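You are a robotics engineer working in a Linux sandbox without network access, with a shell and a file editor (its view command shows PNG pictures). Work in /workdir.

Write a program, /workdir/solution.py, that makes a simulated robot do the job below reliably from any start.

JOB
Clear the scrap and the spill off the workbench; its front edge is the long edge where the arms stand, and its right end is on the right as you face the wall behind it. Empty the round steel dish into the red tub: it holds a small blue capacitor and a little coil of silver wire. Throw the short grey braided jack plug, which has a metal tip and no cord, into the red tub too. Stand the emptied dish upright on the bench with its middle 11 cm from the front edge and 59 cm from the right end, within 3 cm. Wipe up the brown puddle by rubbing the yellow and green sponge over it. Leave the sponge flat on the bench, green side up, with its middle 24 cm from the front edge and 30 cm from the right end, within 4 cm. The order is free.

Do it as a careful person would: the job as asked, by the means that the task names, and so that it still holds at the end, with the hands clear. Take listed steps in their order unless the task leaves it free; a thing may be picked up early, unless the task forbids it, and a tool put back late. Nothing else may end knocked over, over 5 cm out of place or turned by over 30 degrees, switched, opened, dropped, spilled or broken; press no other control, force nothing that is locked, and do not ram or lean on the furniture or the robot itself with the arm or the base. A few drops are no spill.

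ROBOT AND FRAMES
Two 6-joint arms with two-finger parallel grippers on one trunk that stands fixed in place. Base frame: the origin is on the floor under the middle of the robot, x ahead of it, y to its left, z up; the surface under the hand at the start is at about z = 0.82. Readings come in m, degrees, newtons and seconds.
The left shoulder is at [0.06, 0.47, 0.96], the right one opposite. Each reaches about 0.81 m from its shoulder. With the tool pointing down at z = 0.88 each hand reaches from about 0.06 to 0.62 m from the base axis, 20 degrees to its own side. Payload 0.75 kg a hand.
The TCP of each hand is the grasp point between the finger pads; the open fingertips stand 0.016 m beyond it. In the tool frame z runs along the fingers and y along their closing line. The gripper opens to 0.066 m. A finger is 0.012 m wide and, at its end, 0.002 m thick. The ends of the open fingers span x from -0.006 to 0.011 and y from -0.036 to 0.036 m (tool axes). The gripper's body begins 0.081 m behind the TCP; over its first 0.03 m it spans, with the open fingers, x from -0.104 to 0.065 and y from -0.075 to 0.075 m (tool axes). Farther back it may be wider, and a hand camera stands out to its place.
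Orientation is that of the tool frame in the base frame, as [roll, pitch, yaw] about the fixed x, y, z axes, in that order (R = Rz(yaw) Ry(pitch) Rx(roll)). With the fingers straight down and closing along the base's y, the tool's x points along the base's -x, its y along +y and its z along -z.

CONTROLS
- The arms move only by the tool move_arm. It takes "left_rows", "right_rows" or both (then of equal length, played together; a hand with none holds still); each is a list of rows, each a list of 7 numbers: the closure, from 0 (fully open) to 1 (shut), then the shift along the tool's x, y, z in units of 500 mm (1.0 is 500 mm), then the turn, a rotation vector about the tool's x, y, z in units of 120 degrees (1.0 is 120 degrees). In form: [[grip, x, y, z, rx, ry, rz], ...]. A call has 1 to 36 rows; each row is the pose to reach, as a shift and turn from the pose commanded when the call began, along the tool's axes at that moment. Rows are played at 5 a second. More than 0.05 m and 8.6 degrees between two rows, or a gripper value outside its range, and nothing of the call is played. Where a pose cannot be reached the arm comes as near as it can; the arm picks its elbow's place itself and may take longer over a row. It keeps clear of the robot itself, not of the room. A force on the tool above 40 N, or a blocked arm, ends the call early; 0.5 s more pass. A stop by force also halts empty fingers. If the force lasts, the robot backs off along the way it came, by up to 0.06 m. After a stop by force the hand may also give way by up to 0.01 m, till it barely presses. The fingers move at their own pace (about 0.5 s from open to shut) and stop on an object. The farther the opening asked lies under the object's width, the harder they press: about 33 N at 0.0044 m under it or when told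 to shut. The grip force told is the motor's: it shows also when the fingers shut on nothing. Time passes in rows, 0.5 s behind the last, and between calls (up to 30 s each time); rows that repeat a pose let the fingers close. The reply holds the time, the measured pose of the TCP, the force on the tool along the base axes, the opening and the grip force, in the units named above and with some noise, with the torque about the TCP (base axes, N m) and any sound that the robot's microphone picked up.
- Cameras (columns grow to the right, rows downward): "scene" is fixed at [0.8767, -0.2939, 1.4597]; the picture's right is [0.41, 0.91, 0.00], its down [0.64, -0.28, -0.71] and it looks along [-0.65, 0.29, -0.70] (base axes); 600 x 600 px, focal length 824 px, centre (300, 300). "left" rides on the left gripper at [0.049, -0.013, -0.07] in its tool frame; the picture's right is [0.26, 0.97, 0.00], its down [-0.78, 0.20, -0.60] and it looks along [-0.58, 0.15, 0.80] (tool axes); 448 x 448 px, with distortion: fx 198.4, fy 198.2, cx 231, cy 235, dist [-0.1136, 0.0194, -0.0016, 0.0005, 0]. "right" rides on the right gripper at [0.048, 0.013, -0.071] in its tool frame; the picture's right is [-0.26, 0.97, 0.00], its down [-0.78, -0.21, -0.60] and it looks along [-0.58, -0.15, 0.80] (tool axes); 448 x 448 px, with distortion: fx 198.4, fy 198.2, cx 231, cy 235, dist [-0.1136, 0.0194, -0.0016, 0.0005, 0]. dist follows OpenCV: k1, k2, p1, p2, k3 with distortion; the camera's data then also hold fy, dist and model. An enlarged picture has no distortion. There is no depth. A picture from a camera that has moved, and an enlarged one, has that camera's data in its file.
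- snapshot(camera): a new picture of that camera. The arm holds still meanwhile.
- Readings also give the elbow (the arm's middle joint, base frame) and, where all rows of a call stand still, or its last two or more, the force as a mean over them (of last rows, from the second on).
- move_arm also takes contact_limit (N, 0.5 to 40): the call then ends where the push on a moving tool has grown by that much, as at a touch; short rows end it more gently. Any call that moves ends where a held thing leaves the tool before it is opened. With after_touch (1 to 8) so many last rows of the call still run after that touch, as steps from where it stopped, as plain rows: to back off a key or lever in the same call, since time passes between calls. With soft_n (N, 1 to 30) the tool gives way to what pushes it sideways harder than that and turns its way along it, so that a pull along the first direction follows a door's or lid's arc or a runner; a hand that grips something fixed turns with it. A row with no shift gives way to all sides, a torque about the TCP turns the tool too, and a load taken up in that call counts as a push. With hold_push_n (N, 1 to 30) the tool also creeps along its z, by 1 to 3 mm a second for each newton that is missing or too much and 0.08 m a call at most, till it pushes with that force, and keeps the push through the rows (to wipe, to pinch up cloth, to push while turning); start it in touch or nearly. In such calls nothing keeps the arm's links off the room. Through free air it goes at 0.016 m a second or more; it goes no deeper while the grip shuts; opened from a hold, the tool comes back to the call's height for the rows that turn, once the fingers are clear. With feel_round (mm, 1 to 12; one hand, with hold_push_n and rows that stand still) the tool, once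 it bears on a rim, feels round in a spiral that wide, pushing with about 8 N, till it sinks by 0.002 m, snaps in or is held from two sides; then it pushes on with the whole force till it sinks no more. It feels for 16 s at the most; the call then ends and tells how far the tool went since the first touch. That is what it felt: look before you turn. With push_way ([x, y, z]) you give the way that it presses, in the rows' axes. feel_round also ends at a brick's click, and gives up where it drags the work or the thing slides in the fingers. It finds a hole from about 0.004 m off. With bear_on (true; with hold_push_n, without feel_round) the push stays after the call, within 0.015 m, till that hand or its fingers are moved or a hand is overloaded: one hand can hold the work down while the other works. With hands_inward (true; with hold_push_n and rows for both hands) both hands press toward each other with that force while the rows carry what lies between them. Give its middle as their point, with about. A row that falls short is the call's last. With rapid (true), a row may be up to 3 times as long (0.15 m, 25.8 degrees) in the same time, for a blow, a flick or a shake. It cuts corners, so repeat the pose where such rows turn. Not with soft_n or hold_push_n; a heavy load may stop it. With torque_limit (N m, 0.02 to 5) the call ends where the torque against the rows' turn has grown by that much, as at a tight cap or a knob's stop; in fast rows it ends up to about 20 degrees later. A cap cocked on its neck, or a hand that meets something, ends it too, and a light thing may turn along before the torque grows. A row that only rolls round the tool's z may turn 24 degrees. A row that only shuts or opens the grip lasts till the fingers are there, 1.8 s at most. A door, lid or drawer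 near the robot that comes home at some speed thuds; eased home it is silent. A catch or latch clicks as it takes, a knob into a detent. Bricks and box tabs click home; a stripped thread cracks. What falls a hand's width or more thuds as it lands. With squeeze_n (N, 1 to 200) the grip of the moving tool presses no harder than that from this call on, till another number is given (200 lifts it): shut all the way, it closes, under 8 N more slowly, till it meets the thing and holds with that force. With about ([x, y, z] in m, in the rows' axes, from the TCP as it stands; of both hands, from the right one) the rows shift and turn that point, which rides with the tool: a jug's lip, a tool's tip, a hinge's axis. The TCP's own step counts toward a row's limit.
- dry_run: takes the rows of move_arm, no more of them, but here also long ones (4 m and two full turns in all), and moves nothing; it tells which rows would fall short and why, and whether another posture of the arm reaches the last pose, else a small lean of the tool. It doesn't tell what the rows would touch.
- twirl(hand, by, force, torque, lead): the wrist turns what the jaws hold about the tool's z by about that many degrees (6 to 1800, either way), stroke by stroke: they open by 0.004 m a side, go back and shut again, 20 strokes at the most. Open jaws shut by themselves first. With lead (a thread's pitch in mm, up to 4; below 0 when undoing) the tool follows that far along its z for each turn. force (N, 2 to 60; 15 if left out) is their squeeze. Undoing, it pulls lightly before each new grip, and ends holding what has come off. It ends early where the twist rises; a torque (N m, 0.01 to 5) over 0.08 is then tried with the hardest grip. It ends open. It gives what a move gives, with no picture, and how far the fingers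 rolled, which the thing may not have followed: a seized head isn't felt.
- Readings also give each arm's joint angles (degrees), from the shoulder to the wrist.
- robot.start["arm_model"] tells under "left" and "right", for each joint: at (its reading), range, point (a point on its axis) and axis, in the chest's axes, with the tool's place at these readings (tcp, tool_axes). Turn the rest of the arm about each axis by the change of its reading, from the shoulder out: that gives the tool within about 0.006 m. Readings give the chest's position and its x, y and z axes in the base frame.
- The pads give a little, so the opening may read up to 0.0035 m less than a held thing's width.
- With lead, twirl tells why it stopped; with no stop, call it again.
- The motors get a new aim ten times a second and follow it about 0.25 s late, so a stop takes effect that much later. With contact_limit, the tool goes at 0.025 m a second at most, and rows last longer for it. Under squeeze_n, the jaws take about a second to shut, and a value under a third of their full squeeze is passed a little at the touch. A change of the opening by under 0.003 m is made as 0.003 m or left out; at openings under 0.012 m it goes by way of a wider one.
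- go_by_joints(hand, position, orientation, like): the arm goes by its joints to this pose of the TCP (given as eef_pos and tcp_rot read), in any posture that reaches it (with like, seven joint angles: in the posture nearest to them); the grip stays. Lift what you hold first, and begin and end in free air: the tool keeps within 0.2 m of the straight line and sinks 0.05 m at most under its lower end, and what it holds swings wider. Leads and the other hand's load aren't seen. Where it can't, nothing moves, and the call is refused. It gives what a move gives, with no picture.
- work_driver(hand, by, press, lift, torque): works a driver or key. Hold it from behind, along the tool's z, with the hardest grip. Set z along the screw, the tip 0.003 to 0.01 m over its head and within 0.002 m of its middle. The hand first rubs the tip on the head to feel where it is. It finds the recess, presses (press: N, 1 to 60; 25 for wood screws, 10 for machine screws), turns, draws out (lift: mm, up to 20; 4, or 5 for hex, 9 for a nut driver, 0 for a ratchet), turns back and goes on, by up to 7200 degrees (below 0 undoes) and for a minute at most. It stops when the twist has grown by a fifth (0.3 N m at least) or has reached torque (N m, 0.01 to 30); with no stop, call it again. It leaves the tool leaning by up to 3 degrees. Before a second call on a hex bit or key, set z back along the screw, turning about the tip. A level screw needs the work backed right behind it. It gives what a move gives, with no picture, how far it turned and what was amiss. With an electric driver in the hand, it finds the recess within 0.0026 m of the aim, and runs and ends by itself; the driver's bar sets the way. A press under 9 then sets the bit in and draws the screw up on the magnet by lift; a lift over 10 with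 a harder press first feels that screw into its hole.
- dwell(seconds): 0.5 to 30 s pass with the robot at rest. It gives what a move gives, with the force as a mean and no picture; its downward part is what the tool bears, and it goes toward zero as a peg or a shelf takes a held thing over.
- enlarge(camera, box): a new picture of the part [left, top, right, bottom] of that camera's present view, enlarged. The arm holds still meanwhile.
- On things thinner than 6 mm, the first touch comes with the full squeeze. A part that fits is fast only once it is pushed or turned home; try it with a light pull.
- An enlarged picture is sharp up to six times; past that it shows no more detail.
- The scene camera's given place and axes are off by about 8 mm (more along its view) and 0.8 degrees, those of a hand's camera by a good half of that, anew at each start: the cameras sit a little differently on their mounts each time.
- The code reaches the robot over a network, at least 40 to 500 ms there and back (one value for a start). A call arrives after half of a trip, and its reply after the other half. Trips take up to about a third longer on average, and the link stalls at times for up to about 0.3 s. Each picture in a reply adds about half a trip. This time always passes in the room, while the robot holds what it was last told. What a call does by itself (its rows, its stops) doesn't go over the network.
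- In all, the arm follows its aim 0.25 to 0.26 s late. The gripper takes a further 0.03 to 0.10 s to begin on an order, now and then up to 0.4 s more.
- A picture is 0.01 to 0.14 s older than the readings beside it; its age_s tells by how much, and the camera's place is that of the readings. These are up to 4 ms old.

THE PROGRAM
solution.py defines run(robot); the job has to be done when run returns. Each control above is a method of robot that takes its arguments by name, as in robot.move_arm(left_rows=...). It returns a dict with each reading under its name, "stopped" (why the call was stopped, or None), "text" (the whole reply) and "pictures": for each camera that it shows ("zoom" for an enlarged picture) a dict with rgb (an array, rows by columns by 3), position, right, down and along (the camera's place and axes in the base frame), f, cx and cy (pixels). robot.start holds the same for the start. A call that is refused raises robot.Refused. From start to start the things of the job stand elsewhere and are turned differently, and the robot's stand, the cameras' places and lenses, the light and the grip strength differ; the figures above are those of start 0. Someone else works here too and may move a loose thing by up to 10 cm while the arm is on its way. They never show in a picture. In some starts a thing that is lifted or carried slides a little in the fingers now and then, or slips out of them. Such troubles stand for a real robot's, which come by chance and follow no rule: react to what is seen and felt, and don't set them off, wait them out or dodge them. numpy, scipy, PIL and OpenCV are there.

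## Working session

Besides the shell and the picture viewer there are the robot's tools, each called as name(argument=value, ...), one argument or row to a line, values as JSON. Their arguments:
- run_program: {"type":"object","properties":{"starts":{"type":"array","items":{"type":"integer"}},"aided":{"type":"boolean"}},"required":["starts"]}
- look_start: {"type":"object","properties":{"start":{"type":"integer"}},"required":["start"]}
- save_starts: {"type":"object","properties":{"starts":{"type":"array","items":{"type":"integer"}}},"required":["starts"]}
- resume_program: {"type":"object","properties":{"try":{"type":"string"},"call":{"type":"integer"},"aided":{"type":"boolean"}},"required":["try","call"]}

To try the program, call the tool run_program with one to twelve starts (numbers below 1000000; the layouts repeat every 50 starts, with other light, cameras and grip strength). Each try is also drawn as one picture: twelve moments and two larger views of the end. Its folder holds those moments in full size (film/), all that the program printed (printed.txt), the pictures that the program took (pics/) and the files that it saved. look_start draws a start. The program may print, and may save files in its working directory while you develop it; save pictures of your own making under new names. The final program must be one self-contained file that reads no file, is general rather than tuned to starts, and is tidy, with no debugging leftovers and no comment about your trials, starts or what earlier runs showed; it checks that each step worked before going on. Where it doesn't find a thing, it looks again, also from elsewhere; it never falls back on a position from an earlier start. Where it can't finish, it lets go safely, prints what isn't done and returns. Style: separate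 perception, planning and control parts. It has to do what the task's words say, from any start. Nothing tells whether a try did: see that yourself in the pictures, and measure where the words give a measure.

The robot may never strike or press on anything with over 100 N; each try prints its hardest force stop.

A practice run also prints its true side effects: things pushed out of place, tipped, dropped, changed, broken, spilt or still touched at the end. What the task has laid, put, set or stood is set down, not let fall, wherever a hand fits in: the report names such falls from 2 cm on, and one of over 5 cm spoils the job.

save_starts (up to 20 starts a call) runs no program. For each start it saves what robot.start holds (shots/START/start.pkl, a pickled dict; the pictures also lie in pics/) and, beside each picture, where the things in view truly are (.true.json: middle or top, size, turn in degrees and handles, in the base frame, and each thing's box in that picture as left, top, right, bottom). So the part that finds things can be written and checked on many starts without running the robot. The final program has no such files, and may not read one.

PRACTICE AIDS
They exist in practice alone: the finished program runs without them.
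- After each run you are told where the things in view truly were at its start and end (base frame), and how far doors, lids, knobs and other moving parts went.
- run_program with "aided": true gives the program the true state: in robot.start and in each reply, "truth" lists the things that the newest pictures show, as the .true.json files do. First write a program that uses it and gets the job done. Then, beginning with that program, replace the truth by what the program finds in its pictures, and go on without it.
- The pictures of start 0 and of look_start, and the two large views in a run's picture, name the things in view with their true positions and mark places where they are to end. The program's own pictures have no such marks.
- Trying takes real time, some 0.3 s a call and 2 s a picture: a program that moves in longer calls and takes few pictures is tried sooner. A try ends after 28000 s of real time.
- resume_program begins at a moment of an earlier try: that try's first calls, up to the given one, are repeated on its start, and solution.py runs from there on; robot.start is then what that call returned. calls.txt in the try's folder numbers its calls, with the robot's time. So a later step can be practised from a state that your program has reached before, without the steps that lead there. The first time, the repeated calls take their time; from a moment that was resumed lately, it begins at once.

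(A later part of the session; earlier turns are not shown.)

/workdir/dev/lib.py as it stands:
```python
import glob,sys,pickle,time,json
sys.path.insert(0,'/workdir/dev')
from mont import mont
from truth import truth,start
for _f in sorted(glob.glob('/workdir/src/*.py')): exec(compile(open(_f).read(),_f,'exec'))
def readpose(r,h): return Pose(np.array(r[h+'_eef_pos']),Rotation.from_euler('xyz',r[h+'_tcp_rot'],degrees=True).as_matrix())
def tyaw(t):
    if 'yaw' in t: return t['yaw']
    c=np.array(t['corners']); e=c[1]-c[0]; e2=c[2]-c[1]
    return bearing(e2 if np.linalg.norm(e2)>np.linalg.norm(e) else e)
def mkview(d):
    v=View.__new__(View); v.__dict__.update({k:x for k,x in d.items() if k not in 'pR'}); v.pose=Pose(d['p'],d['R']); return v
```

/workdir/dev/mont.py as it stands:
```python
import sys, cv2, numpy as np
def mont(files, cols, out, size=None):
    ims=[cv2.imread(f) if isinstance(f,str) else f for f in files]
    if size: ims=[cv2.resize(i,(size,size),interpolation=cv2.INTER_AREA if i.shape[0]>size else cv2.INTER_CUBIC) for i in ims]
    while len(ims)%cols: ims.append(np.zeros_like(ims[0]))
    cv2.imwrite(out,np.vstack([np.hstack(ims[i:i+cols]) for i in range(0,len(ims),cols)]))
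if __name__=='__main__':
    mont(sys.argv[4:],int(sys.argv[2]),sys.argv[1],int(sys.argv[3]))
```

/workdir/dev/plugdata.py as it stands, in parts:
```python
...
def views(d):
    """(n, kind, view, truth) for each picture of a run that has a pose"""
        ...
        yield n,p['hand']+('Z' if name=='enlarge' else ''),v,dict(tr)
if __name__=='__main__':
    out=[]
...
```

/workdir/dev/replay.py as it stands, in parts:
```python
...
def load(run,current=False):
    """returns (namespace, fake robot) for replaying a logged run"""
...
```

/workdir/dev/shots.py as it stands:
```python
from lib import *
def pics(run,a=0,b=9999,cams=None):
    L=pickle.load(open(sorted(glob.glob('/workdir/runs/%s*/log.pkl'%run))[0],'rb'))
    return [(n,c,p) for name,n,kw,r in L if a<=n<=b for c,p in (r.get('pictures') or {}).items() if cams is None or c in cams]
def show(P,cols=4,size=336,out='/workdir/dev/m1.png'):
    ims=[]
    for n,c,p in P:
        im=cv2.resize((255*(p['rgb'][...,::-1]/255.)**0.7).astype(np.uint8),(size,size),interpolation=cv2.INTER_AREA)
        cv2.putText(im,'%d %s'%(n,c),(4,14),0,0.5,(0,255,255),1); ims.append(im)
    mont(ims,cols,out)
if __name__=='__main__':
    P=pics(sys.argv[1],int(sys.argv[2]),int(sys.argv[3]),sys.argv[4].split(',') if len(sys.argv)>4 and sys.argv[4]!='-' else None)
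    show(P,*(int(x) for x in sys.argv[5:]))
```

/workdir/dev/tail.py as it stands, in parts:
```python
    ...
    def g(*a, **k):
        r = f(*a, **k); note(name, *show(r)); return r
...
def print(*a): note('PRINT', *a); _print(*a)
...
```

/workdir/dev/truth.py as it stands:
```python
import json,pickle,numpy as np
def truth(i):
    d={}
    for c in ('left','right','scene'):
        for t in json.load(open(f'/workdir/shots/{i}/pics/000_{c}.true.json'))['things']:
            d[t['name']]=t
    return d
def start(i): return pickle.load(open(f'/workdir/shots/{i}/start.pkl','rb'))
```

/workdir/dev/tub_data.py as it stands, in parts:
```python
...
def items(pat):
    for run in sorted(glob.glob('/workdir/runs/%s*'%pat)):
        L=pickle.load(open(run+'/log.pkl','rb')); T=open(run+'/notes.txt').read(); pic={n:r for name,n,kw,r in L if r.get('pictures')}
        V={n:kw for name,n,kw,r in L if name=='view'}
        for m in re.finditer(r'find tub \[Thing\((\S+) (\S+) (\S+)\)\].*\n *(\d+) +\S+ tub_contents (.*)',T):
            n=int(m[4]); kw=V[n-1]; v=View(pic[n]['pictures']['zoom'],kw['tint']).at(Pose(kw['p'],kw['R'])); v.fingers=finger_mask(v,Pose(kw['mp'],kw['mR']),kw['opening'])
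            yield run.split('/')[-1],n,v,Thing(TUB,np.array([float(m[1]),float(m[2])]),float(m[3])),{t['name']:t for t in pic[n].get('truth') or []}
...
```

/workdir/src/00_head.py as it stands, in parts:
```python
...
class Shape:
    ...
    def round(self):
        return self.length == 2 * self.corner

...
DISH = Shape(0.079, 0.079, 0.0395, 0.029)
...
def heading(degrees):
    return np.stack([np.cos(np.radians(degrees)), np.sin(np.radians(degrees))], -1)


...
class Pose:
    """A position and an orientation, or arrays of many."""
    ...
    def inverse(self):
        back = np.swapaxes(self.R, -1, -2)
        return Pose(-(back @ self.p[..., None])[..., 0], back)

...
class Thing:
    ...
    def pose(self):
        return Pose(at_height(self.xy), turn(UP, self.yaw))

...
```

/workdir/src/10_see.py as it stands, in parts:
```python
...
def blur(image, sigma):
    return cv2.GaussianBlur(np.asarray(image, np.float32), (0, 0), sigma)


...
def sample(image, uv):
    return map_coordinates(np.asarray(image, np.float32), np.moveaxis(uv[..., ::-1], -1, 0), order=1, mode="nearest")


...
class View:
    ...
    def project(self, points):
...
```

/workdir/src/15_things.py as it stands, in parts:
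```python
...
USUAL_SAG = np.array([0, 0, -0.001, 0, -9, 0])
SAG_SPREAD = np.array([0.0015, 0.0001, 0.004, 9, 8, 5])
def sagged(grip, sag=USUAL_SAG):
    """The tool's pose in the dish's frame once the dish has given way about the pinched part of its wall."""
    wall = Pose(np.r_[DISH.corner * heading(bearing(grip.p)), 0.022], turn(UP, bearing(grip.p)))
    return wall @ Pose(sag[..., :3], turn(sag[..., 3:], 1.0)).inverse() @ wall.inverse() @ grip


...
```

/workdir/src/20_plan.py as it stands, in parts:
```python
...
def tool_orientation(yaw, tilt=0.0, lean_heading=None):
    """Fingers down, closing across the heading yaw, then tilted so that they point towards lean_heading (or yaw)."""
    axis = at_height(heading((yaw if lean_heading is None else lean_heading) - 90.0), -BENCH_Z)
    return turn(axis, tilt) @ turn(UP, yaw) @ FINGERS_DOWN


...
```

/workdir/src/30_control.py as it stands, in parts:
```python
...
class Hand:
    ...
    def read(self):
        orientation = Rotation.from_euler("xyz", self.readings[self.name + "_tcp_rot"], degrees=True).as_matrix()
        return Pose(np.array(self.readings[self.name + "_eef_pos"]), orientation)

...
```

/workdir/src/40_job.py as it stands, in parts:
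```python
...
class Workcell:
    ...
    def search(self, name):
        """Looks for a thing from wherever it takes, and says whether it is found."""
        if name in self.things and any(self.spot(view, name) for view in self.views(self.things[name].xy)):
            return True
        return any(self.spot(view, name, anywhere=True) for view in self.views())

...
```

```bash
cd /workdir; grep -n "STEP\|tub_contents\|find capa\|find coil\|grip\|plan_dish\|plan_pinch" runs/023_start110/notes.txt | cut -c1-170 | sed -n 1,40p; grep -n "held\|find dish" runs/023_start173/notes.txt | cut -c1-150
```

```text
1:  0   0.0 #### STEP survey
15: 18  22.5 #### STEP throw_plug
21: 21  22.5 plan_pinch left 0.5157 Pose([0.    0.    0.015] yaw -180.0 tilt 0.0)
33: 31  76.6 grip left [0] 0.0062 33
45: 39  95.6 grip left [0.022] 0.0222 0.1
54: 46 110.7 tub_contents {'plug'}
61: 50 121.0 #### STEP empty_dish
64: 53 121.0 plan_dish_grasp left 3.161 Pose([-0.0353 -0.0127  0.0262] yaw -67.5 tilt 42.0)
66: 55 121.0 plan_dish_grasp right 0.5317 Pose([-0.0119  0.0356  0.0269] yaw 15.0 tilt 32.0)
80: 67 151.1 grip right [0] 0.0035 33.1
90: 75 168.6 grip right [0.0205] 0.0205 0.1
96: 81 183.5 plan_dish_grasp left 0.7662 Pose([-0.0355 -0.0122  0.0269] yaw -67.5 tilt 32.0)
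107: 90 205.6 grip left [0] 0.0044 33.1
138:115 263.5 grip left [0.0205] 0.0205 0.1
147:122 280.0 tub_contents {'plug', 'capacitor', 'coil'}
154:126 291.6 #### STEP wipe
171:140 321.4 grip right [0.042] 0.0413 5.8
187:157 373.5 grip right [0.066] 0.0656 0.1
12: 15  18.0 find dish [Thing(0.5330 -0.1292 0.0)] true [[0.53, -0.13, 0.834], -90, 0]
60: 50 135.3 find dish [Thing(0.5330 -0.1292 0.0)] true [[0.53, -0.13, 0.834], -90, 0]
65: 53 135.3 find dish [Thing(0.5330 -0.1292 0.0)] true [[0.53, -0.13, 0.834], -90, 0]
70: 57 149.8 find dish [Thing(0.5316 -0.1307 0.0)] true [[0.53, -0.13, 0.834], -90, 0]
75: 61 154.8 find dish [Thing(0.5313 -0.1298 0.0)] true [[0.53, -0.13, 0.834], -90, 0]
83: 68 164.7 held [ 0.5282 -0.1265  0.8525] 8.399 true [[0.525, -0.127, 0.853], -87, 9]
89: 71 171.5 held [0.4893 0.0137 0.9221] 1.458 true [[0.486, 0.013, 0.923], -107, 1]
103: 85 208.8 held [0.4995 0.0085 0.9377] 6.873 true [[0.494, 0.008, 0.939], -102, 6]
107: 87 217.0 held [0.3864 0.0441 0.8477] 20.97 true [[0.395, 0.053, 0.859], -102, 1]
124:102 257.2 find dish [Thing(0.3955 0.0633 0.0)] true [[0.393, 0.063, 0.834], -84, 0]
140:113 282.6 STOP stopped in row 2 (right hand): the held thing left the tool; the commanded pose is now the measured one
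163:137 356.3 find dish [Thing(0.3955 0.0633 0.0)] true [[0.393, 0.063, 0.834], -84, 0]
```

```bash
cd /workdir; sed -n 86,132p runs/023_start70/notes.txt | cut -c1-175; cd dev; python shots.py 023_start70 72 107 - 5 380
```

```text
 70 165.7 find tub [Thing(0.4599 0.0411 89.5)] true [[0.46, 0.042, 0.847], -1, 0]
 71 165.7 find dish [Thing(0.4796 -0.1324 0.0)] true [[0.48, -0.13, 0.834], -90, 0]
 72 165.7 plan_dish_grasp right 1.331 Pose([-0.0067  0.0369  0.0262] yaw 7.5 tilt 42.0)
 72 165.7 route 0.3929 1.107
 74 179.8     moved right Pose([ 0.4729 -0.0955  0.8962] yaw 7.5 tilt 42.0) err [-0.9  1.9  1.5] [ 0.2 -0.2 -0.3] F [1.1, 2, 6.4] w 0.0216
 75 179.8   look right 61 Pose([ 0.4737 -0.0927  0.901 ] yaw 6.6 tilt 42.2) [ 1.9  1.8 -0.7] [-3.7 -1.5  3.3]
 75 179.8 find dish [Thing(0.4793 -0.1303 0.0)] true [[0.48, -0.13, 0.834], -90, 0]
 76 182.9     moved right Pose([ 0.4726 -0.0934  0.8762] yaw 7.5 tilt 42.0) err [ 1.7 -0.3  1.3] [-0.   0.  -0.1] F [1, 2.6, 6.4] w 0.0216
 77 183.7     moved right Pose([ 0.4726 -0.0934  0.8762] yaw 7.5 tilt 42.0) err [-1.4  1.6 -0.7] [0.  0.1 0.2] F [2, 3.5, 4.6] w 0.0216
 78 184.6     moved right Pose([ 0.4726 -0.0934  0.8762] yaw 7.5 tilt 42.0) err [ 1.5 -1.9 -1.4] [-0.3 -0.2  0.1] F [5.3, 5.6, 1.2] w 0.0216
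 79 184.6   look right 78 Pose([ 0.4739 -0.095   0.8748] yaw 7.8 tilt 42.2) [ 1.7  2.  -0.7] [-3.6 -1.6  3.5]
 79 184.6 find dish [Thing(0.4790 -0.1303 0.0)] true [[0.48, -0.13, 0.834], -90, 0]
 80 188.0     moved right Pose([ 0.4723 -0.0934  0.8462] yaw 7.5 tilt 42.0) err [-1.   1.3  0.1] [ 0.1 -0.   0.5] F [0.9, 1.7, 5.6] w 0.0216
 81 188.0   look right 83 Pose([ 0.4713 -0.0918  0.8463] yaw 8.1 tilt 42.0) [ 1.7  2.3 -0.7] [-3.6 -1.6  3.5]
 82 190.8 grip right [0] 0.0051 32.6
 83 192.8     moved right Pose([ 0.4718 -0.0917  0.8705] yaw 8.5 tilt 42.4) err [-0.7  0.  -3.1] [ 0.2  0.7 -0.8] F [1, -0.6, -10.6] w 0.0039
 84 192.8   look right 70 Pose([ 0.4713 -0.0921  0.8673] yaw 7.6 tilt 41.9) [ 1.9  1.9 -0.8] [-3.7 -1.6  3.5]
 84 192.8 held [ 0.479  -0.1248  0.8473] 12.62 true [[0.479, -0.124, 0.848], -92, 12]
 84 192.8 route 0.4442 0.9273
 86 203.7     moved right Pose([0.387  0.0916 0.9264] yaw 52.0 tilt 38.7) err [-0.1  1.4  1.2] [-0.1  0.   0.5] F [-7.7, -16.3, -0.1] w 0.0032
 87 203.7   look right 63 Pose([0.386  0.0901 0.9258] yaw 52.0 tilt 39.6) [ 1.  -1.  -2.7] [-3.1 -2.4  3.1]
 87 203.7 find tub [Thing(0.4590 0.0407 89.2)] true [[0.46, 0.042, 0.847], -1, 0]
 88 203.7   look right 63 Pose([0.3861 0.09   0.9258] yaw 52.0 tilt 39.6) [ 1.1 -1.1 -2.7] [-3.  -2.4  3.1]
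 88 203.7 held [0.4207 0.0721 0.9087] 10.18 true [[0.42, 0.073, 0.909], -42, 9]
 88 203.7 route 0.4538 0.9302
 89 209.9     moved right Pose([0.3705 0.0619 0.9302] yaw 72.0 tilt 30.9) err [ 2.  -0.8 -2.1] [-0.2  0.  -0.1] F [8.8, 18, -4.5] w 0.0032
 91 217.0     moved right Pose([0.4295 0.0806 0.975 ] yaw 30.2 tilt 49.9) err [-0.9  0.5 -1.9] [-0.2  0.2 -0.1] F [21.4, 20.3, -1.6] w 0.0032
 92 217.0   look right 68 Pose([0.4207 0.0841 0.9683] yaw 31.7 tilt 51.0) [-6.8  1.9 -7.5] [-1.7 -3.   3.7]
 93 222.5     moved right Pose([0.4532 0.0486 0.97  ] yaw 18.9 tilt 75.6) err [-0.8 -0.4  5.3] [ 0.2 -0.8 -0.2] F [-4, -1.3, 3.2] w 0.0032
 94 222.5   look right 48 Pose([0.4482 0.0524 0.9768] yaw 25.0 tilt 76.6) [-11.    6.1  -6. ] [-0.8 -3.6  3.3]
 95 228.7     moved right Pose([0.4771 0.0045 0.9644] yaw -143.6 tilt 111.2) err [-0.9  3.6 -0.2] [-0.1  0.2  0.3] F [-11.2, -8, 5.7] w 0.0032
 96 228.7   look right 79 Pose([0.4741 0.011  0.9697] yaw -145.3 tilt 111.5) [-13.1   9.   -0.4] [-0.4 -3.9  1.8]
 97 233.4     moved right Pose([0.445  0.0596 0.9862] yaw 25.8 tilt 66.8) err [-0.1 -2.  -3.7] [0.2 0.6 0. ] F [2.4, 0.7, -8.7] w 0.0032
 98 233.4   look right 56 Pose([0.4486 0.0527 0.9753] yaw 24.8 tilt 66.4) [-9.4  4.1 -7.6] [-1.  -3.3  3.5]
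100 242.0     moved right Pose([0.3705 0.0619 0.9422] yaw 72.0 tilt 30.9) err [ 0.4  0.2 -0.3] [0.1 0.3 0. ] F [15.3, 24.5, 0.4] w 0.0032
101 242.0   look right 60 Pose([0.3815 0.0552 0.9457] yaw 72.4 tilt 28.5) [ 1.2 -2.8 -3.8] [-2.8 -2.   3.5]
102 242.0   look right 60 Pose([0.3818 0.0553 0.9461] yaw 72.4 tilt 28.5) [ 1.5 -2.7 -3.4] [-2.8 -2.   3.5]
102 242.0 held [0.4196 0.0451 0.9292] 1.646 true [[0.419, 0.046, 0.93], -24, 3]
102 242.0 route 0.4367 0.9461
104 251.5     moved right Pose([0.3194 0.026  0.8692] yaw -238.1 tilt 30.5) err [2.  2.4 1.5] [ 0.4  0.  -0.2] F [-10.3, -13.4, 1.1] w 0.0032
105 251.5   look right 63 Pose([0.3181 0.0298 0.8679] yaw -237.4 tilt 32.2) [-1.8 -1.3 -6.2] [-1.5 -2.   4.8]
105 251.5 held [0.3499 0.0535 0.8514] 1.507 true [[0.35, 0.054, 0.853], 27, 2]
106 254.7     moved right Pose([0.319  0.0259 0.8514] yaw -239.2 tilt 31.2) err [-1.8 -1.8 -0.7] [-0.5  0.2  0.2] F [-2.3, -1.8, 4.7] w 0.0032
107 255.5     moved right Pose([0.319  0.0259 0.8514] yaw -239.2 tilt 31.2) err [ 0.6  0.9 -0.1] [-0.1 -0.1 -0. ] F [-9.2, -12.2, 3.4] w 0.0032
108 257.3 grip right [0.0212] 0.0212 0
109 260.8     moved right Pose([0.3203 0.0282 0.9021] yaw -239.2 tilt 31.6) err [ 1.1 -0.8 -2.6] [-0.2 -0.1  0.2] F [0.5, 0.6, -9.4] w 0.0212
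109 260.8 plan_view 0.4147 left Pose([0.4773 0.0714 0.9297] yaw 74.5 tilt 20.0)
```

View /workdir/dev/m1.png

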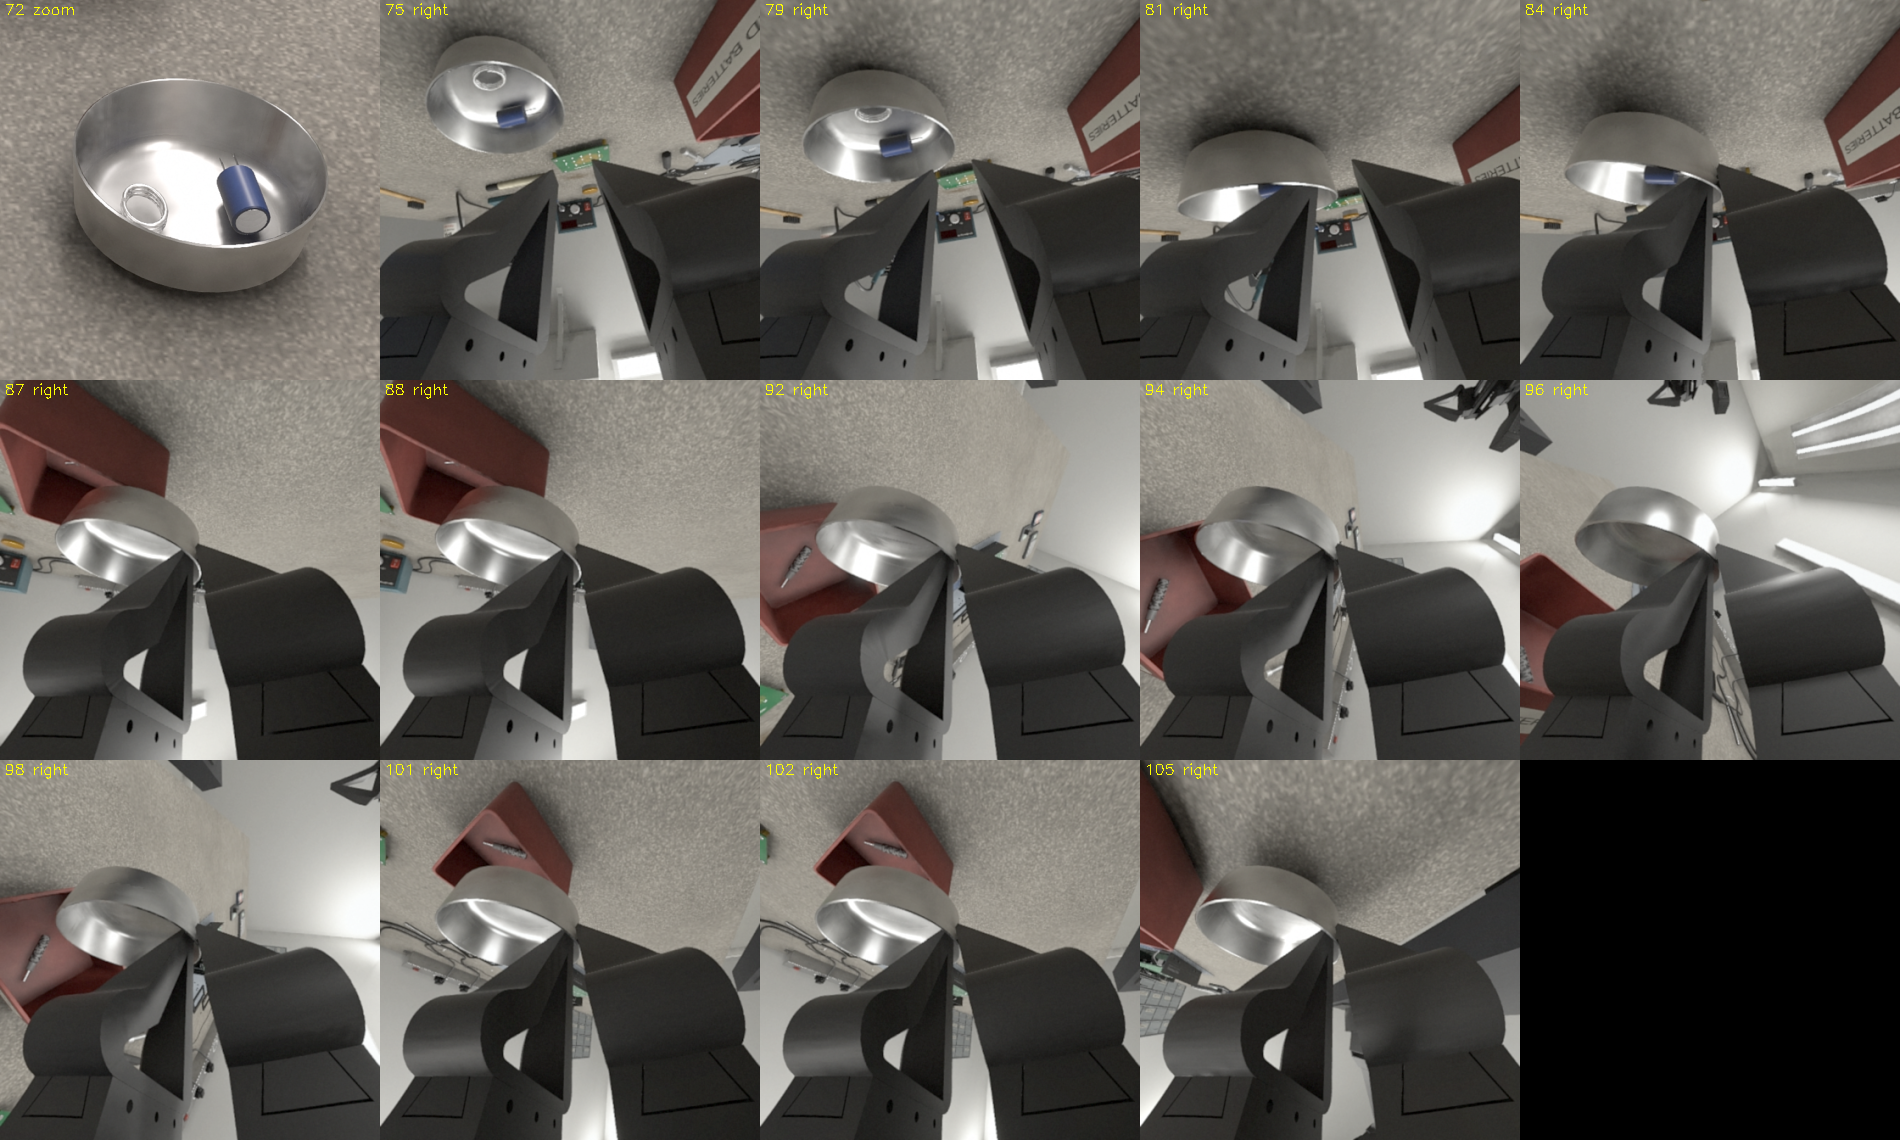

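```bash
cd /workdir/dev; cat > t_dishgrip.py <<'E'
import re,glob
for d in sorted(glob.glob('/workdir/runs/01[5-9]*')+glob.glob('/workdir/runs/02*')):
    L=open(d+'/notes.txt').read().split('\n'); g=None
    for k,l in enumerate(L):
        if 'plan_dish_grasp' in l: g=re.search(r'plan_dish_grasp (\w+) (\S+) .*tilt (\S+)\)',l).groups(); gk=k
        if 'plan_pinch' in l or 'plan_straddle' in l: g=None
        if g and re.search(r'grip \w+ \[0\]',l):
            w=[float(l.split()[-2])]; held=[]
            for m in L[k+1:]:
                if ' grip ' in m: break
                if ' moved ' in m: 
                    x=float(m.split()[-1])
                    if abs(x-w[-1])>0.00015: w.append(x)
                h=re.search(r'held \[(.*?)\] (\S+) true \[\[(.*?)\], (\S+), (\S+)\]',m)
                if h:
                    a=[float(x) for x in h[1].split()]; b=[float(x) for x in h[3].split(',')]
                    held.append('%s/%.0f(%d)'%(h[5],float(h[2]),1000*sum((p-q)**2 for p,q in zip(a,b))**.5))
                elif 'held NONE' in m: held.append('None')
            print(d[14:],g[0][0],g[2],[round(1000*x,1) for x in w],' '.join(held))
E
python t_dishgrip.py; sed -n 80,90p ../runs/023_start70/calls.txt | cut -c1-200; ls ../runs/023_start70/film
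```

```text
015_start0 r 42.0 [5.1, 4.1, 3.8] 13/13(6) 1/1(6) 2/1(8) 2/2(7)
015_start10 l 42.0 [4.6, 3.6] 12/12(3) 5/3(1) 7/5(1) 2/2(0)
015_start11 r 42.0 [5.1, 3.7, 3.5] 8/9(4) 1/0(4) 46/45(3) 0/1(4)
015_start11 l 20.0 [3.9, 2.1, 1.8] 10/9(6) 4/4(5) 9/8(5) 2/2(6)
015_start12 r 42.0 [4.6, 3.8] 7/7(7) 7/8(5) 2/2(3)
015_start12 l 42.0 [4.2, 3.2] 8/8(5) 2/1(9) 7/7(7) 0/4(8)
015_start15 l 42.0 [4.6, 3.7] 
015_start15 l 32.0 [2.5, 2.3, 2.1] 11/10(4) 1/2(7) 6/6(6) 1/3(5)
015_start16 l 42.0 [4.3, 3.3] 7/7(2) 2/0(3) 3/2(6) 1/0(2)
015_start17 l 42.0 [4.5, 3.2] 9/9(7) 1/2(5) 3/3(5) 3/2(8)
015_start18 l 42.0 [5.3, 4.2, 3.9, 3.6] 6/6(6) 4/2(7) 5/4(7) 3/2(5)
015_start19 l 32.0 [4.7, 3.7, 3.4] 11/11(6) 3/2(3) 1/1(3) 2/2(5)
015_start20 r 42.0 [5.4, 4.2, 3.8] 12/12(1) 2/3(0) 3/2(0) 1/0(0)
015_start3 r 42.0 [5.1, 3.8] 11/11(5) 1/2(6) 1/1(8) 1/1(7)
015_start4 l 42.0 [4.6, 3.5, 2.8, 3.2, 2.8, 3.2] 9/8(6) 1/3(5) 3/1(4) 1/1(8)
016_start1 l 42.0 [3.3, 3.0, 2.6, 3.0] 8/6(9) 4/3(6) 3/5(4) 2/1(6)
016_start13 l 32.0 [4.2, 2.7] 8/7(5) 2/1(6) 2/2(5) 0/2(6)
016_start21 l 42.0 [4.6, 3.0, 3.2] 8/7(4) 1/1(6) 2/1(5) 1/1(6)
016_start22 r 32.0 [5.2, 3.8, 3.5, 3.8] 12/12(4) 4/4(7) 2/3(8) 2/3(5)
016_start23 r 42.0 [4.6, 3.5, 2.8] 7/7(2) 6/7(2) 3/4(3) 1/2(4)
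016_start24 l 42.0 [4.5, 3.1, 3.3, 3.0, 3.2, 2.9] 9/9(2) 2/2(4) 3/3(27) 5/3(23) 1/5(24) 4/1(25) 1/4(24) 3/3(7)
016_start24 l 42.0 [4.4, 3.1] 7/7(5) 2/3(6)
016_start25 r 42.0 [4.3, 3.2, 2.9, 3.1, 2.9] 8/9(3) 5/7(6) 2/4(7) 3/2(7)
016_start26 l 42.0 [4.4, 3.9, 3.6, 3.9, 3.6] 9/9(5) 2/2(6) 2/3(5) 2/1(5)
016_start27 l 32.0 [5.4, 3.4, 3.2, 3.4, 3.2] 13/12(6) 1/1(7) 4/3(7) 1/2(9)
016_start28 r 42.0 [5.4, 3.8] 13/13(6) 1/0(5) 3/3(6) 0/0(5)
016_start29 l 42.0 [5.0, 4.0, 3.6] 7/7(5) 1/1(6) 5/4(7) 1/1(4)
016_start7 l 42.0 [3.8, 3.5, 3.2] 8/8(6) 1/1(8) 1/1(4) 2/1(7)
017_start52 l 32.0 [4.4, 3.6] 9/9(5) 4/3(2) 1/1(2) 2/3(2)
017_start55 l 32.0 [4.1, 2.7, 2.4, 2.0] 8/7(6) 1/1(5) 1/3(6) 1/4(3)
017_start56 l 42.0 [5.0, 4.0, 3.6] 11/12(4) 1/0(5) 0/2(8) 2/3(5)
017_start58 l 42.0 [5.5, 4.1, 3.9] 12/13(5) 2/1(4) 2/0(3) 2/1(4)
017_start59 r 42.0 [5.6, 4.2, 3.8, 3.5] 12/12(4) 4/5(7) 3/3(6) 2/3(6)
017_start61 r 20.0 [4.5, 2.4] 12/10(8) 3/3(10)
017_start61 l 20.0 [4.5, 3.0, 2.7] 11/9(7) 3/3(7) 6/8(6) 2/2(6)
017_start62 r 32.0 [5.3, 3.4] 13/14(3) 1/1(2)
017_start62 l 42.0 [4.2, 3.1] 7/8(1) 2/2(3) 3/2(2) 2/2(2)
017_start64 r 20.0 [4.0, 2.1] 11/9(6) 1/20(19)
017_start64 l 32.0 [4.5, 3.5] 11/11(3) 1/1(5) 2/2(5) 1/1(3)
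017_start65 l 42.0 [4.6, 3.2, 2.9, 2.6, 2.3, 2.0] 9/8(3) 4/5(4) 6/8(5) 2/3(3)
017_start66 l 42.0 [4.9, 3.5] 11/10(6) 1/1(3) 2/1(3) 2/1(3)
017_start74 l 42.0 [3.7, 3.4] 10/9(2) 1/3(2) 4/2(2) 2/2(3)
017_start75 r 42.0 [4.5, 3.2] 8/9(4) 1/2(3) 2/3(2) 4/3(5)
019_start51 r 42.0 [4.6, 3.6] 7/8(4) 5/4(2) 5/5(3) 0/1(2)
019_start57 r 32.0 [5.0, 3.5] 12/13(3) 2/1(3) 0/1(3) 0/2(2)
019_start63 r 42.0 [5.5, 4.2, 4.0, 3.8, 3.4, 3.2] 7/7(4) 1/1(4) 6/6(5) 2/4(5)
019_start72 r 32.0 [5.0, 3.8] 12/12(4) 5/4(5) 3/3(6) 1/0(3)
023_start103 r 42.0 [5.5, 4.1, 3.8] 12/11(5) 2/1(6) 0/1(4) 1/0(4)
023_start105 l 32.0 [4.2, 2.6] 11/10(1) 2/2(3) 4/5(3) 2/0(5)
023_start107 l 42.0 [4.0, 3.3, 3.1, 2.9, 3.1] 9/9(1) 2/2(4) 1/1(5) 2/1(3)
023_start110 r 32.0 [3.5, 2.5] 9/9(6) 1/1(4)
023_start110 l 32.0 [4.4, 2.9, 2.5] 10/10(2) 2/1(3) 1/3(4) 1/1(3)
023_start118 l 42.0 [4.3, 3.5, 3.1, 2.7, 3.1] 6/6(4) 4/3(9) 6/6(8) 4/2(8)
023_start152 l 32.0 [4.5, 3.6] 9/9(3) 1/1(2) 2/1(3) 1/3(2)
023_start155 l 32.0 [4.1, 2.9, 2.4] 7/7(3) 3/3(3) 4/2(5) 2/4(2)
023_start166 l 42.0 [4.2, 3.3] 8/9(7) 2/1(8) 3/0(8) 3/1(7)
023_start170 r 42.0 [5.2, 3.8, 3.6] 13/13(1) 1/1(1) 1/1(4) 1/1(0)
023_start173 r 42.0 [4.9, 3.5, 2.9] 9/8(3) 1/1(3) 6/7(5) 1/21(16)
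023_start175 l 42.0 [5.8, 4.3] 13/13(1) 0/0(3) 1/1(2) 1/1(4)
023_start70 r 42.0 [5.1, 3.9, 3.2] 12/13(1) 9/10(1) 3/2(1) 2/2(1)
80 188.0 s move_arm
81 188.1 s snapshot
82 190.8 s move_arm
83 192.8 s move_arm
84 193.0 s snapshot
85 199.7 s move_arm
86 203.7 s move_arm
87 203.8 s snapshot
88 205.4 s snapshot
89 209.9 s move_arm
90 215.0 s move_arm
00_0s.png
01_52s.png
02_89s.png
03_136s.png
04_177s.png
05_255s.png
06_304s.png
07_357s.png
08_448s.png
09_526s.png
10_585s.png
11_641s.png
```

```bash
cd /workdir/dev; python - <<'E'
import pickle,numpy as np
L=pickle.load(open('/workdir/runs/023_start70/log.pkl','rb'))
for name,n,kw,r in L:
    if name!='view' and 82<=n<=88:
        print(n,name,{k:v for k,v in r.items() if k in('right_eef_pos','right_tcp_rot','right_force','right_width','right_gripper_force','time_s','sound')}, [ (t['name'],t['centre']) for t in r.get('truth') or [] if 'capac' in t['name'] or 'coil' in t['name']])
        if n in (85,): print(np.round(np.array(kw['right_rows']),3))
print(sorted(L[90][3].keys()))
E
python shots.py 023_start173 84 88 - 3 600; python - <<'E'
import cv2; a=cv2.imread('/workdir/dev/m1.png'); cv2.imwrite('/workdir/dev/m2.png',a)
E
grep -n "held" ../runs/017_start64/notes.txt | head -3;  sed -n 103,113p ../runs/023_start173/notes.txt | cut -c1-170
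```

```text
82 move_arm {'time_s': 190.8, 'right_eef_pos': [0.4701, -0.094, 0.8472], 'right_tcp_rot': [175.4, 41.2, -178.1], 'right_force': [0.8, -0.1, 6.4], 'right_width': 0.0051, 'right_gripper_force': 32.6} [('blue capacitor', [0.497, -0.122, 0.83]), ('tinned wire coil', [0.465, -0.128, 0.827])]
83 move_arm {'time_s': 192.8, 'right_eef_pos': [0.4694, -0.094, 0.8681], 'right_tcp_rot': [175.1, 40.5, -179.1], 'right_force': [1.0, -0.6, -10.6], 'right_width': 0.0039, 'right_gripper_force': 33.0} [('blue capacitor', [0.496, -0.12, 0.845]), ('tinned wire coil', [0.464, -0.124, 0.84])]
84 snapshot {} [('blue capacitor', [0.496, -0.12, 0.845]), ('tinned wire coil', [0.464, -0.124, 0.84])]
85 move_arm {'time_s': 199.7, 'right_eef_pos': [0.4255, -0.0037, 0.9297], 'right_tcp_rot': [-178.0, 40.1, -152.7], 'right_force': [-8.6, -14.2, 1.0], 'right_width': 0.0032, 'right_gripper_force': 33.2} [('blue capacitor', [0.389, -0.187, 0.826]), ('tinned wire coil', [0.524, -0.232, 0.823])]
[[ 1.    -0.013  0.001 -0.015 -0.     0.    -0.   ]
 [ 1.    -0.026  0.003 -0.03  -0.     0.    -0.   ]
 [ 1.    -0.039  0.004 -0.046 -0.     0.    -0.   ]
 [ 1.    -0.052  0.005 -0.061 -0.     0.    -0.   ]
 [ 1.    -0.065  0.007 -0.076 -0.     0.    -0.   ]
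 [ 1.    -0.078  0.008 -0.091 -0.     0.    -0.   ]
 [ 1.    -0.054  0.021 -0.074 -0.003  0.009 -0.017]
 [ 1.    -0.039  0.031 -0.065 -0.005  0.015 -0.03 ]
 [ 1.    -0.035  0.043 -0.067 -0.01   0.016 -0.041]
 [ 1.    -0.031  0.055 -0.069 -0.016  0.017 -0.051]
 [ 1.    -0.027  0.066 -0.072 -0.021  0.018 -0.061]
 [ 1.    -0.023  0.078 -0.074 -0.027  0.019 -0.072]
 [ 1.    -0.019  0.09  -0.076 -0.032  0.02  -0.082]
 [ 1.    -0.015  0.102 -0.079 -0.037  0.021 -0.093]
 [ 1.    -0.011  0.114 -0.081 -0.043  0.021 -0.103]
 [ 1.    -0.007  0.125 -0.083 -0.048  0.022 -0.114]
 [ 1.    -0.003  0.137 -0.086 -0.054  0.022 -0.125]
 [ 1.     0.     0.149 -0.088 -0.059  0.023 -0.135]
 [ 1.     0.004  0.161 -0.09  -0.064  0.023 -0.146]
 [ 1.     0.008  0.173 -0.093 -0.07   0.023 -0.156]
 [ 1.     0.012  0.184 -0.095 -0.075  0.024 -0.167]
 [ 1.     0.017  0.195 -0.097 -0.079  0.024 -0.177]]
86 move_arm {'time_s': 203.7, 'right_eef_pos': [0.385, 0.0911, 0.9285], 'right_tcp_rot': [-169.5, 38.4, -124.7], 'right_force': [-7.7, -16.3, -0.1], 'right_width': 0.0032, 'right_gripper_force': 33.2} [('blue capacitor', [0.389, -0.187, 0.826]), ('tinned wire coil', [0.524, -0.232, 0.823])]
87 snapshot {} [('blue capacitor', [0.389, -0.187, 0.826]), ('tinned wire coil', [0.524, -0.232, 0.823])]
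88 snapshot {} [('blue capacitor', [0.389, -0.187, 0.826]), ('tinned wire coil', [0.524, -0.232, 0.823])]
[]
78: 63 139.5 held [ 0.5329 -0.129   0.8463] 9.168 true [[0.527, -0.128, 0.849], -92, 11]
82: 66 149.2 held [0.3971 0.0599 0.8372] 19.84 true [[0.399, 0.05, 0.854], -48, 1]
104: 85 192.9 held [0.4109 0.0359 0.8523] 11 true [[0.408, 0.034, 0.853], -69, 11]
 85 208.8 held [0.4995 0.0085 0.9377] 6.873 true [[0.494, 0.008, 0.939], -102, 6]
 85 208.8 route 0.4201 0.9507
 86 217.0     moved right Pose([0.3672 0.0685 0.865 ] yaw 55.1 tilt 31.7) err [-0.7  0.8  4.4] [ 0.2 -0.1  0.1] F [2.4, 4.3, 5.3] w 0.0029
 87 217.0   look right 60 Pose([0.3642 0.0705 0.8708] yaw 56.2 tilt 32.3) [-6.7  9.2  0.9] [-1.5 -4.4  5.1]
 87 217.0 held [0.3864 0.0441 0.8477] 20.97 true [[0.395, 0.053, 0.859], -102, 1]
 88 220.7     moved right Pose([0.367  0.0674 0.8468] yaw 68.3 tilt 48.9) err [ 0.6  0.3 -2.9] [ 0.   0.3 -0.5] F [6.2, 13.2, -5] w 0.0029
 89 221.7     moved right Pose([0.367  0.0674 0.8468] yaw 68.3 tilt 48.9) err [-0.3 -0.8 -3.1] [-0.5 -0.5  0.4] F [8.8, 17.6, -8.1] w 0.0029
 90 222.7     moved right Pose([0.367  0.0674 0.8468] yaw 68.3 tilt 48.9) err [-0.4 -0.9 -2.7] [-0.   0.3 -0.1] F [0.2, 1.7, -8.4] w 0.0029
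 91 224.6 grip right [0.0209] 0.0209 0.1
 92 228.2     moved right Pose([0.3672 0.0671 0.8949] yaw 68.1 tilt 48.7) err [-0.1 -0.2 -0.1] [0.1 0.1 0.2] F [-0.2, -2, -8.8] w 0.0209
 92 228.2 plan_view 1.384 right Pose([ 0.518  -0.0518  0.9374] yaw -100.1 tilt 30.0)
```

View /workdir/dev/m1.png

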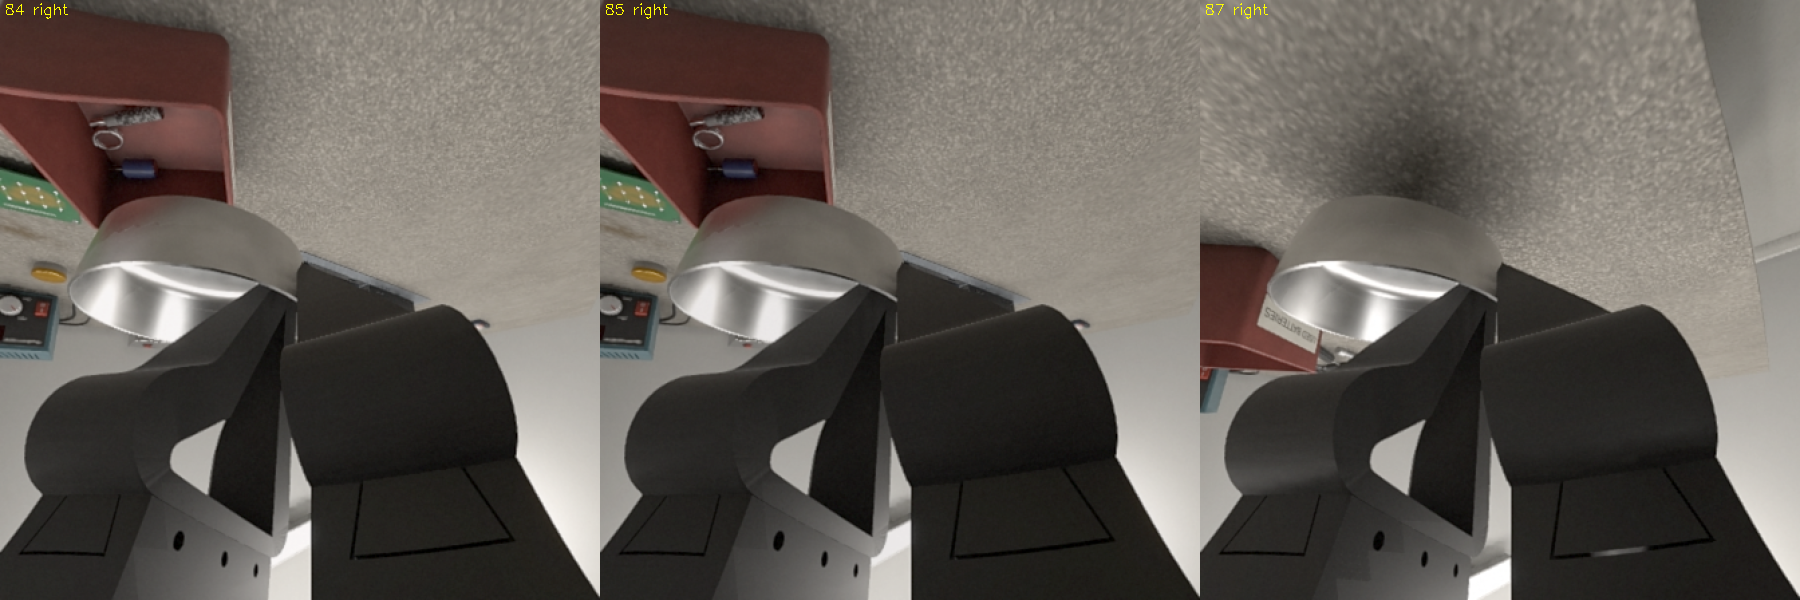

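```bash
cd /workdir/dev; cat > helddata.py <<'E'
from lib import *
from plugdata import views
import re
out=[]
for d in sorted(glob.glob('/workdir/runs/01[5-9]*')+glob.glob('/workdir/runs/02*')):
    want={}; seq=0
    for l in open(d+'/notes.txt'):
        if 'plan_dish_grasp' in l:
            m=re.search(r'Pose\(\[(.*?)\] yaw (\S+) tilt (\S+)\)',l); g=Pose(np.array(m[1].split(),float),tool_orientation(float(m[2]),float(m[3]))); seq+=1
        if re.search(r' held (\[|NONE)',l): want[int(l.split()[0])]=(seq,g.p,g.R)
    if not want: continue
    L=pickle.load(open(d+'/log.pkl','rb')); mounts={e[1]:e[2] for e in L if e[0]=='view'}; del L
    for n,kind,v,tr in views(d):
        if n in want:
            tool=v.pose@Pose(mounts[n]['mp'],mounts[n]['mR']).inverse()
            out.append((d[14:],want[n],n,dict(v.__dict__,pose=None,p=v.pose.p,R=v.pose.R),tool.p,tool.R,tr['steel dish']))
pickle.dump(out,open('/tmp/held.pkl','wb')); print(len(out))
E
python helddata.py
cat > t_held.py <<'E'
from lib import *
D=pickle.load(open('/tmp/held.pkl','rb'))
def scores(view,tool,grip,sags,sigma=0.7):
    down, right = np.gradient(blur(view.light, 0.7))
    slope = (right + 1j * down) ** 2
    edge = slope / (np.abs(slope) + 0.06 ** 2) * ~view.fingers
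    rim = np.c_[DISH.corner * heading(np.arange(0, 360, 4.0)), np.full(90, DISH.height)]
    dishes = tool @ sagged(grip, sags).inverse()
    uv = view.project(dishes @ rim)
    tangent = (np.roll(uv, 1, -2) - np.roll(uv, -1, -2)) @ (1, 1j)
    along = sample(blur(edge.real, sigma), uv) + 1j * sample(blur(edge.imag, sigma), uv)
    over_rim = ((view.pose.p - dishes.p) * dishes.R[..., 2]).sum(-1) - DISH.height
    return -(along * np.conj(tangent / np.abs(tangent)) ** 2).real.mean(-1) * np.clip(over_rim / 0.01, 0, 1), uv, over_rim
def fit(view,tool,grip,centre,spread,seed=0):
    random = np.random.default_rng(seed)
    sags = centre + spread * SAG_SPREAD * random.normal(size=(3000, 6))
    for sigma, scatter in ((3, 0.35), (2, 0.25), (1.5, 0.15), (1, 0.1), (0.7, 0.05), (0.7, 0)):
        score=scores(view,tool,grip,sags,sigma)[0]*(1+sigma/4)-0.003*(((sags-USUAL_SAG)/SAG_SPREAD)**2).sum(1)
        best = sags[np.argsort(-score)[:60]]
        sags = np.r_[best, np.repeat(best, 16, axis=0) + min(spread,1)*scatter * SAG_SPREAD * random.normal(size=(960, 6))]
    return best[0],score.max()
if __name__=='__main__':
  ims=[]
  for run,(seq,gp,gR),n,d,tp,tR,t in D:
    if (run,n) in (('023_start173',85),('023_start173',87),('017_start64',63),('017_start64',66)):
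        v=mkview(d); tool=Pose(tp,tR); g=Pose(gp,gR); im=cv2.resize(v.rgb[...,::-1],None,fx=2,fy=2)
        F=[fit(v,tool,g,USUAL_SAG,1.3)]+([fit(v,tool,g,last,0.1)] if n in(87,66) else [])
        last=F[0][0]
        for (s,sc),col in zip(F,((0,0,255),(0,255,0))):
            r=scores(v,tool,g,s[None]); print(run,n,np.round(s*[1000,1000,1000,1,1,1],1),round(sc,3),r[2])
            for u in r[1][0]: cv2.circle(im,tuple((2*u+0.5).astype(int)),2,col,-1)
        ims.append(im[100:700,:896])
  mont(ims,2,'m1.png')
E
python t_held.py
```

```text
229
017_start64 63 [ -0.6  -0.1   0.4  -1.9 -10.3   0.6] 0.332 [0.04862172]
017_start64 66 [  0.9  -0.1  -5.6   4.3 -28.4  15.5] 0.414 [0.03294687]
017_start64 66 [ -0.5  -0.1   0.8  -3.  -11.4   1.2] 0.395 [0.04894341]
023_start173 85 [  2.1   0.1  -3.5  -1.9 -21.4  22.3] 0.404 [0.01263122]
023_start173 87 [ -2.6  -0.1  -3.    2.1 -23.5  -6.7] 0.375 [0.01135004]
023_start173 87 [  1.9   0.1  -3.9  -1.1 -21.4  22. ] 0.407 [0.01189252]
```

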